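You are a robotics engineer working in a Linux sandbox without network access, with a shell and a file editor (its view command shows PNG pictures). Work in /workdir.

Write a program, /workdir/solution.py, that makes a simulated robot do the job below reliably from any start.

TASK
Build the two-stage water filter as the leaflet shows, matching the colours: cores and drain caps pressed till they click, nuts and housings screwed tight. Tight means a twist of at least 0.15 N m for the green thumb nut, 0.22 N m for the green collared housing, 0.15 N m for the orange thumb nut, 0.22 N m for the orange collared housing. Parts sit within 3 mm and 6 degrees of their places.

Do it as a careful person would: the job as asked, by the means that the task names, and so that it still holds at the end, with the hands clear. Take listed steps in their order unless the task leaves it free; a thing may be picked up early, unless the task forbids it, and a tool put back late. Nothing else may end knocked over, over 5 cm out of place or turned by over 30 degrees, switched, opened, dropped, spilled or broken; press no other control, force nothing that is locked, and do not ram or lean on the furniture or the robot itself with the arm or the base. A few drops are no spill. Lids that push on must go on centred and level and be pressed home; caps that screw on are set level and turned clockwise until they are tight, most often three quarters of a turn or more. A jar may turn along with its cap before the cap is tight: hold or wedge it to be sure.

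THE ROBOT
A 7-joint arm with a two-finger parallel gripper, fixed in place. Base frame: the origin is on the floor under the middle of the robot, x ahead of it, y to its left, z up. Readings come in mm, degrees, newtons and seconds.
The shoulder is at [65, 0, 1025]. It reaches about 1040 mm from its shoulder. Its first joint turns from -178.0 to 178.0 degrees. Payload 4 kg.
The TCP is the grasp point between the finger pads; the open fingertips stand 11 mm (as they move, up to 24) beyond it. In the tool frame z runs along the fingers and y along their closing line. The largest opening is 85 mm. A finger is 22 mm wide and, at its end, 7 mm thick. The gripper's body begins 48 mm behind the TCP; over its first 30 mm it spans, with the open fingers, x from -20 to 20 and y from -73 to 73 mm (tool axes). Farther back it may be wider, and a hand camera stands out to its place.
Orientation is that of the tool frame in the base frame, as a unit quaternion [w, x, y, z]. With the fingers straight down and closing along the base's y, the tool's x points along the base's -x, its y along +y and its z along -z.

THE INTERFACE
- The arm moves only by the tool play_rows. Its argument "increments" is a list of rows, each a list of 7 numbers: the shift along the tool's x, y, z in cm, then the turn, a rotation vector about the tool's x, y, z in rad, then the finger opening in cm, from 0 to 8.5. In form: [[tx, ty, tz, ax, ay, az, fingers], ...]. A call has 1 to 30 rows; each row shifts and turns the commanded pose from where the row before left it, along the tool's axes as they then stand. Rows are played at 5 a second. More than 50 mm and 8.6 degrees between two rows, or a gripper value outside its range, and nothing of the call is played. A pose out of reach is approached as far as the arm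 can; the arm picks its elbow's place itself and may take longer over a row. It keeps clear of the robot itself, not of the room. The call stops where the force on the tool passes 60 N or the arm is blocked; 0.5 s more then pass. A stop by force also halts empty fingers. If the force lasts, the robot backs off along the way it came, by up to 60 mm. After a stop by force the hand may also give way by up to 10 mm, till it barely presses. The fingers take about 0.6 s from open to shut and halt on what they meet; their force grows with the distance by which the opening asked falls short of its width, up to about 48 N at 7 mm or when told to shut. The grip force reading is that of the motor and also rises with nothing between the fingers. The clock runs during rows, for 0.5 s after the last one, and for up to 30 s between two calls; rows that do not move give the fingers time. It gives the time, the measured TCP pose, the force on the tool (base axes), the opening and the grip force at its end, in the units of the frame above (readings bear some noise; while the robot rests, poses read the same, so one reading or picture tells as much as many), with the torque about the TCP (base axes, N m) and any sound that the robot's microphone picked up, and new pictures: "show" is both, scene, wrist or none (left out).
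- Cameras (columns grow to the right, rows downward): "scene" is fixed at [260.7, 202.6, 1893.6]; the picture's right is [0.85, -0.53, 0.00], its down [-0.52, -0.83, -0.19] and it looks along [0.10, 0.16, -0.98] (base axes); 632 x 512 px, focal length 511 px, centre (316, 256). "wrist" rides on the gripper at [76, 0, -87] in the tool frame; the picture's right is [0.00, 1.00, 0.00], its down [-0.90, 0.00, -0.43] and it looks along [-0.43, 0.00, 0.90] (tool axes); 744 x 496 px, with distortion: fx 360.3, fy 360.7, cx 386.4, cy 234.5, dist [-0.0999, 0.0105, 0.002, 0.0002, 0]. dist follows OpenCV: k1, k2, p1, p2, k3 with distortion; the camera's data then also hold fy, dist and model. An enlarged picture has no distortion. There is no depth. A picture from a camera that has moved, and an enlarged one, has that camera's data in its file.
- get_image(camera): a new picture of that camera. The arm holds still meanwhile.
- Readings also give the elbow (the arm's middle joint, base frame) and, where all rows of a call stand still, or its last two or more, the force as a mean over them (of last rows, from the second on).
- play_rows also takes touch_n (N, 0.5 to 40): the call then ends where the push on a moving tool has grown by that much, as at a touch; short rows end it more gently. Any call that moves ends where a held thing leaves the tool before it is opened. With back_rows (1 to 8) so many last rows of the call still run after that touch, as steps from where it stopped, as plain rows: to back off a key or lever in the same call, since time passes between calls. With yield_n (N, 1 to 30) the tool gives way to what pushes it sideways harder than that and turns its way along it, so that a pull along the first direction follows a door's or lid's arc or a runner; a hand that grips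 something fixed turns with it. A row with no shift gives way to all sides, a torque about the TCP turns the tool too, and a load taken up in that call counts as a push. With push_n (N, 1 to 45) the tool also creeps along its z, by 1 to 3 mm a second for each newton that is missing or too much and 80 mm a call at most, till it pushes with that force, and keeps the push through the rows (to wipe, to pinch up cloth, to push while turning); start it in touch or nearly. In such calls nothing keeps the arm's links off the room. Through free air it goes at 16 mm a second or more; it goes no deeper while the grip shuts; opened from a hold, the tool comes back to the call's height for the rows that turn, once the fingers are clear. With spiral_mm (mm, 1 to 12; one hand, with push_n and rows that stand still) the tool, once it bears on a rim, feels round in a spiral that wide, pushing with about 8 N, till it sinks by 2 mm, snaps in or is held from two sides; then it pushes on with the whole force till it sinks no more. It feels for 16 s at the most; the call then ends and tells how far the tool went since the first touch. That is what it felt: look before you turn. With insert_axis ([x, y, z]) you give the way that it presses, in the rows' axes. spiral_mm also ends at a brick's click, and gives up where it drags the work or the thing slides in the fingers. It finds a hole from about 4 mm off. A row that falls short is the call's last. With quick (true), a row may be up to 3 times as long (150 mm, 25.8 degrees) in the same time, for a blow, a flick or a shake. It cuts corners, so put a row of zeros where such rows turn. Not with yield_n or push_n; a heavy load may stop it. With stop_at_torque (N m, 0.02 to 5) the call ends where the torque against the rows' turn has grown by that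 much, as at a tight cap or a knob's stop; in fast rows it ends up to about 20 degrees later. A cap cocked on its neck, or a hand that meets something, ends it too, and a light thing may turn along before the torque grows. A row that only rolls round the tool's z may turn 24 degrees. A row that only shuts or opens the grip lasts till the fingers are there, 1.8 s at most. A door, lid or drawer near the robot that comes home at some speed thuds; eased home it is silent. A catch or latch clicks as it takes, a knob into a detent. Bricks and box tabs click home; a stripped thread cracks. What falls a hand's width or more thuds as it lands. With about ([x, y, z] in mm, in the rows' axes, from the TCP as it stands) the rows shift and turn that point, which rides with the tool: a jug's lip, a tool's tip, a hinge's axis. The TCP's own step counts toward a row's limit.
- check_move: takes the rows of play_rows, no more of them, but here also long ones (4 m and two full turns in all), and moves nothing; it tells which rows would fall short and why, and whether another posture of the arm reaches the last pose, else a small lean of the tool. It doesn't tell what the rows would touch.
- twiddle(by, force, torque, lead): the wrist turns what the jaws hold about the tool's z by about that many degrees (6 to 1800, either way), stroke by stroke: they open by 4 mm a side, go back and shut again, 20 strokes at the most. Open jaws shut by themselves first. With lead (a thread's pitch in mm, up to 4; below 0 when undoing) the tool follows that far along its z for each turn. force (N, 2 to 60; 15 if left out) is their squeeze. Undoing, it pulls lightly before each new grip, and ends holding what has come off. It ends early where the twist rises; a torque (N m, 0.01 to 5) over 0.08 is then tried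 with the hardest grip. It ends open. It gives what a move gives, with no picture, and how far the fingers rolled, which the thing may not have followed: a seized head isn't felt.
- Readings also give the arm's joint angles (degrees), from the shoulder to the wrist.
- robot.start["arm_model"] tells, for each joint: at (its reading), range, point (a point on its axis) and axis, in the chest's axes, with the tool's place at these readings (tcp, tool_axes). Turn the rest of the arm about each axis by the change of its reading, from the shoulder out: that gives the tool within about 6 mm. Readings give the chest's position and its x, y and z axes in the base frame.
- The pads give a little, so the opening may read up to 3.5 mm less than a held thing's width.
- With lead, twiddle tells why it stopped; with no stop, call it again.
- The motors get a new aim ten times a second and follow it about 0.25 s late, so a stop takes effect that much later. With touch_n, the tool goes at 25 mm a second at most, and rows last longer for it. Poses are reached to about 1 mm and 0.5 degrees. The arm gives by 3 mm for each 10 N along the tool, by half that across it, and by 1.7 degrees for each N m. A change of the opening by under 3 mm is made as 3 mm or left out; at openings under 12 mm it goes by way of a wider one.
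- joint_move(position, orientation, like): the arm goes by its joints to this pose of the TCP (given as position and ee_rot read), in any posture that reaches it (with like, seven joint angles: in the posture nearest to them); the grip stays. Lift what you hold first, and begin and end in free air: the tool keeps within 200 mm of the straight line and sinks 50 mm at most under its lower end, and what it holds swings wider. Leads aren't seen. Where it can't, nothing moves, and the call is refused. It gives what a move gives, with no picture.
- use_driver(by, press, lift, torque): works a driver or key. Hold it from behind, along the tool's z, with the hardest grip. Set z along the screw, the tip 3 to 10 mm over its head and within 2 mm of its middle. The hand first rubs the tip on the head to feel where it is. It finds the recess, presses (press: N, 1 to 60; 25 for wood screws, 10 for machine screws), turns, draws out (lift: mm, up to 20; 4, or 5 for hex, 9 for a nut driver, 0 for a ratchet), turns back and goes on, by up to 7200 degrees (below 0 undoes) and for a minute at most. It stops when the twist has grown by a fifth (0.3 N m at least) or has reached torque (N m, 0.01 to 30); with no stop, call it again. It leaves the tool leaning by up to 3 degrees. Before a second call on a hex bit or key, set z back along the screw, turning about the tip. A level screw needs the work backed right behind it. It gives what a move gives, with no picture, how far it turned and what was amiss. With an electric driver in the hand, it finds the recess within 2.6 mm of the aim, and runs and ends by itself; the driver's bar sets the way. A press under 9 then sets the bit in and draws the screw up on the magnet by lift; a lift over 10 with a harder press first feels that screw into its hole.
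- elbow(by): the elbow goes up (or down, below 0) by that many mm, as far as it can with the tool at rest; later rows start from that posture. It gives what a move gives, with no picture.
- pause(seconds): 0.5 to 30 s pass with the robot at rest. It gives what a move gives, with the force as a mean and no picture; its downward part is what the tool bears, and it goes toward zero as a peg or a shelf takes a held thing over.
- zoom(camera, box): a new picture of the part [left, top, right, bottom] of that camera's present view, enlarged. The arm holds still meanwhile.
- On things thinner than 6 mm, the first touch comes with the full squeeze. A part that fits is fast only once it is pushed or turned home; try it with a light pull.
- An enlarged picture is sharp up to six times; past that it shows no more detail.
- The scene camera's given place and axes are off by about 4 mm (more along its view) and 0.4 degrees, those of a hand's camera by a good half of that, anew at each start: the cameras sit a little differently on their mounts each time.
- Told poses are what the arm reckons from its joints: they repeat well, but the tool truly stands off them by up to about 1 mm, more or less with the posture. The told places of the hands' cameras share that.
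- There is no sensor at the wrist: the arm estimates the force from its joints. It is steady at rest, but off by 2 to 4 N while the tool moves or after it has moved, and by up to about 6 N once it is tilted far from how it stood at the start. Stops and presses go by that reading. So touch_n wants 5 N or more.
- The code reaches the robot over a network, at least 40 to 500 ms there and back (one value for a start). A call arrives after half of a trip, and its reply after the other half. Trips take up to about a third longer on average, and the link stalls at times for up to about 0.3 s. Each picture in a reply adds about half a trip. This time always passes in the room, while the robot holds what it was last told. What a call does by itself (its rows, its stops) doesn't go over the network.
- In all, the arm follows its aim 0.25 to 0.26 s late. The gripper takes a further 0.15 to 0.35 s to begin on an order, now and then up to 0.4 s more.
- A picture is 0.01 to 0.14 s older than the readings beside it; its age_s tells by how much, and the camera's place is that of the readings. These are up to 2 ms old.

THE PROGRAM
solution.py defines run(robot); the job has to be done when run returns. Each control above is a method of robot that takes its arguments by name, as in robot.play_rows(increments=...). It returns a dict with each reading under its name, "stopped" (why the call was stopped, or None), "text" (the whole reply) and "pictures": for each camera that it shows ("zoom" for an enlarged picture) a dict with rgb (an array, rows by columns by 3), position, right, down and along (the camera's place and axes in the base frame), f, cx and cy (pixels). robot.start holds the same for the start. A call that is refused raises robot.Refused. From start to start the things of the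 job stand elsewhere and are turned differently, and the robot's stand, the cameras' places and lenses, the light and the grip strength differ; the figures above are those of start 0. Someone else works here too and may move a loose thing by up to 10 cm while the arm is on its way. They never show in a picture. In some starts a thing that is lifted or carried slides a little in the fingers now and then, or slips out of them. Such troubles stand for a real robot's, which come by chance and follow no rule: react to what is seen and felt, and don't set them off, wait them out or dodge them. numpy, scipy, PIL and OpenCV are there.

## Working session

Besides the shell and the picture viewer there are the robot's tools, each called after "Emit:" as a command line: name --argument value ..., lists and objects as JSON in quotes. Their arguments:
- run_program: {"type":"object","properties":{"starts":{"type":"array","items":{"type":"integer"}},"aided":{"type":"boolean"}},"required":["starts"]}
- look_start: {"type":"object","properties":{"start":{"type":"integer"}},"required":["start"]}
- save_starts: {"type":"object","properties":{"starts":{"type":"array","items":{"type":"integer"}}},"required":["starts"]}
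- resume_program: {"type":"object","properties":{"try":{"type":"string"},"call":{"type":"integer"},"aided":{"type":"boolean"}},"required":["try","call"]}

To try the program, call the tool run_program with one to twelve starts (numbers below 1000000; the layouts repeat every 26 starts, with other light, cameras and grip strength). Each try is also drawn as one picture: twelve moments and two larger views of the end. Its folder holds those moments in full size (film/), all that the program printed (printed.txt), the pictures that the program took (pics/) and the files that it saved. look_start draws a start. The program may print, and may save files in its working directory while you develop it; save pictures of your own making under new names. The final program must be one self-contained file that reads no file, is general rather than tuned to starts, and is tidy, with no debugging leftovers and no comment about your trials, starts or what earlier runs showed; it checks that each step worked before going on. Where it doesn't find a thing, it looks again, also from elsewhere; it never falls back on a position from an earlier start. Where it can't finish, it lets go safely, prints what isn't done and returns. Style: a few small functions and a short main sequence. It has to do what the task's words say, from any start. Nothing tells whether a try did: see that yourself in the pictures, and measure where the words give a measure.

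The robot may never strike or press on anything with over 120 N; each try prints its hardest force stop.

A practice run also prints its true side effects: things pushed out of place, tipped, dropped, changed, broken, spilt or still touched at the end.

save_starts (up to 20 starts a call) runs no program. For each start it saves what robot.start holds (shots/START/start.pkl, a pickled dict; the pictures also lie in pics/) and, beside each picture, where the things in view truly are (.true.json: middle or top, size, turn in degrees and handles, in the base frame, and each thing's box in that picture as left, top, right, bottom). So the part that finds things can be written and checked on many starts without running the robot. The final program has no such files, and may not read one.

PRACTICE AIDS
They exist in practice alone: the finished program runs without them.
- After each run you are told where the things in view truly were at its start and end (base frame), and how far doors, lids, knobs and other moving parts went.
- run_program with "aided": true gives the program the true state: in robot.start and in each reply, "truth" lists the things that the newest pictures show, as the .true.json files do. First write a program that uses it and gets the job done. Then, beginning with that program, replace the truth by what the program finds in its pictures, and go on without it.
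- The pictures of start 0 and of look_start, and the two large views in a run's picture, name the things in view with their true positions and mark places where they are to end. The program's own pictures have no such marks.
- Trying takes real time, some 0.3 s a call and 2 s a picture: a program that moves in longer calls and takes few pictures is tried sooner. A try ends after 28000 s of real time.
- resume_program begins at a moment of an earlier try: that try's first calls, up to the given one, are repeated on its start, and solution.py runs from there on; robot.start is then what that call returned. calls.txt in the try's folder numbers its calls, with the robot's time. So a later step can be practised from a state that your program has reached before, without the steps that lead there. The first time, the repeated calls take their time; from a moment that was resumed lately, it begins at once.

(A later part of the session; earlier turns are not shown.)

View /tmp/ends.png

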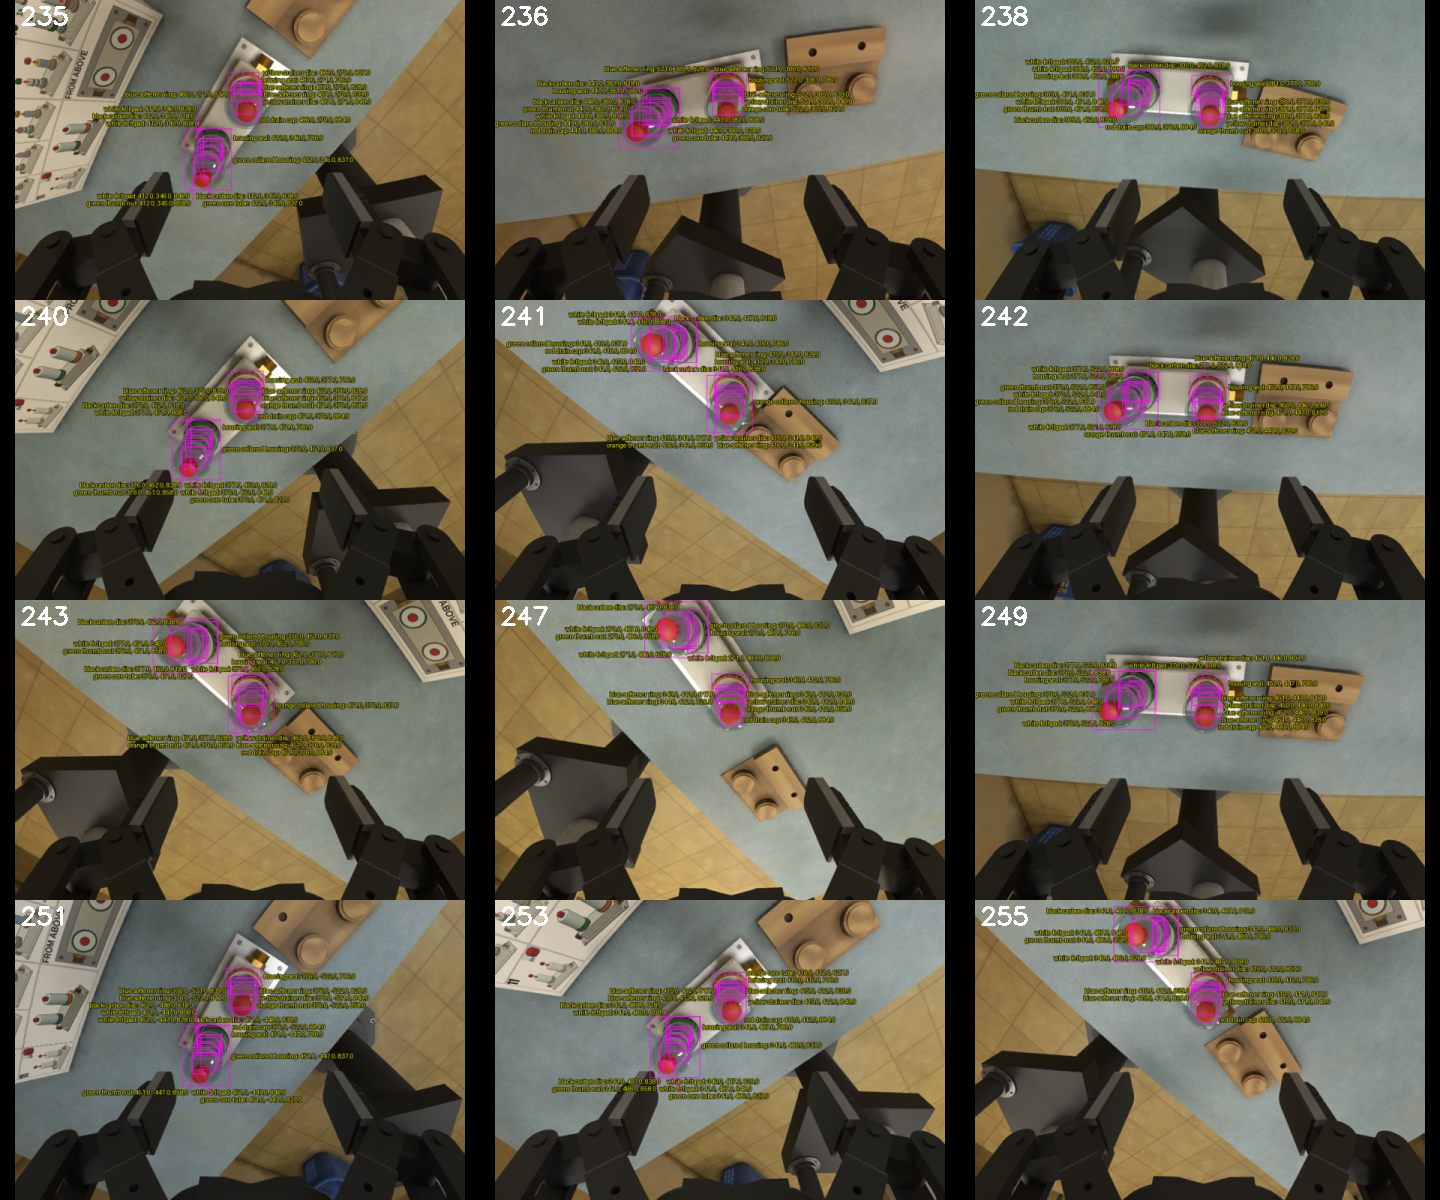

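View /workdir/runs/073_start251/film.png

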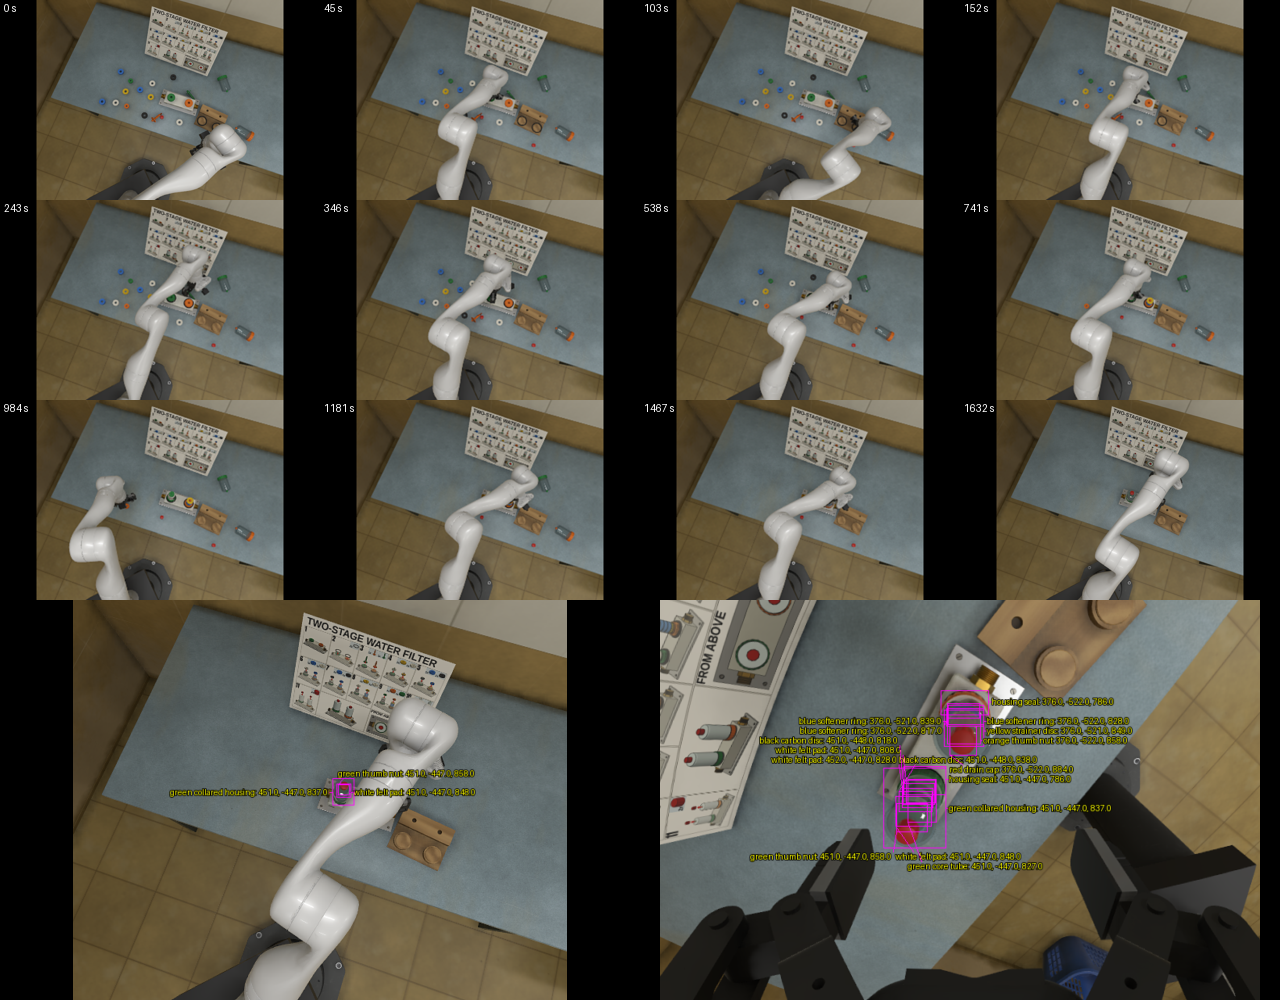

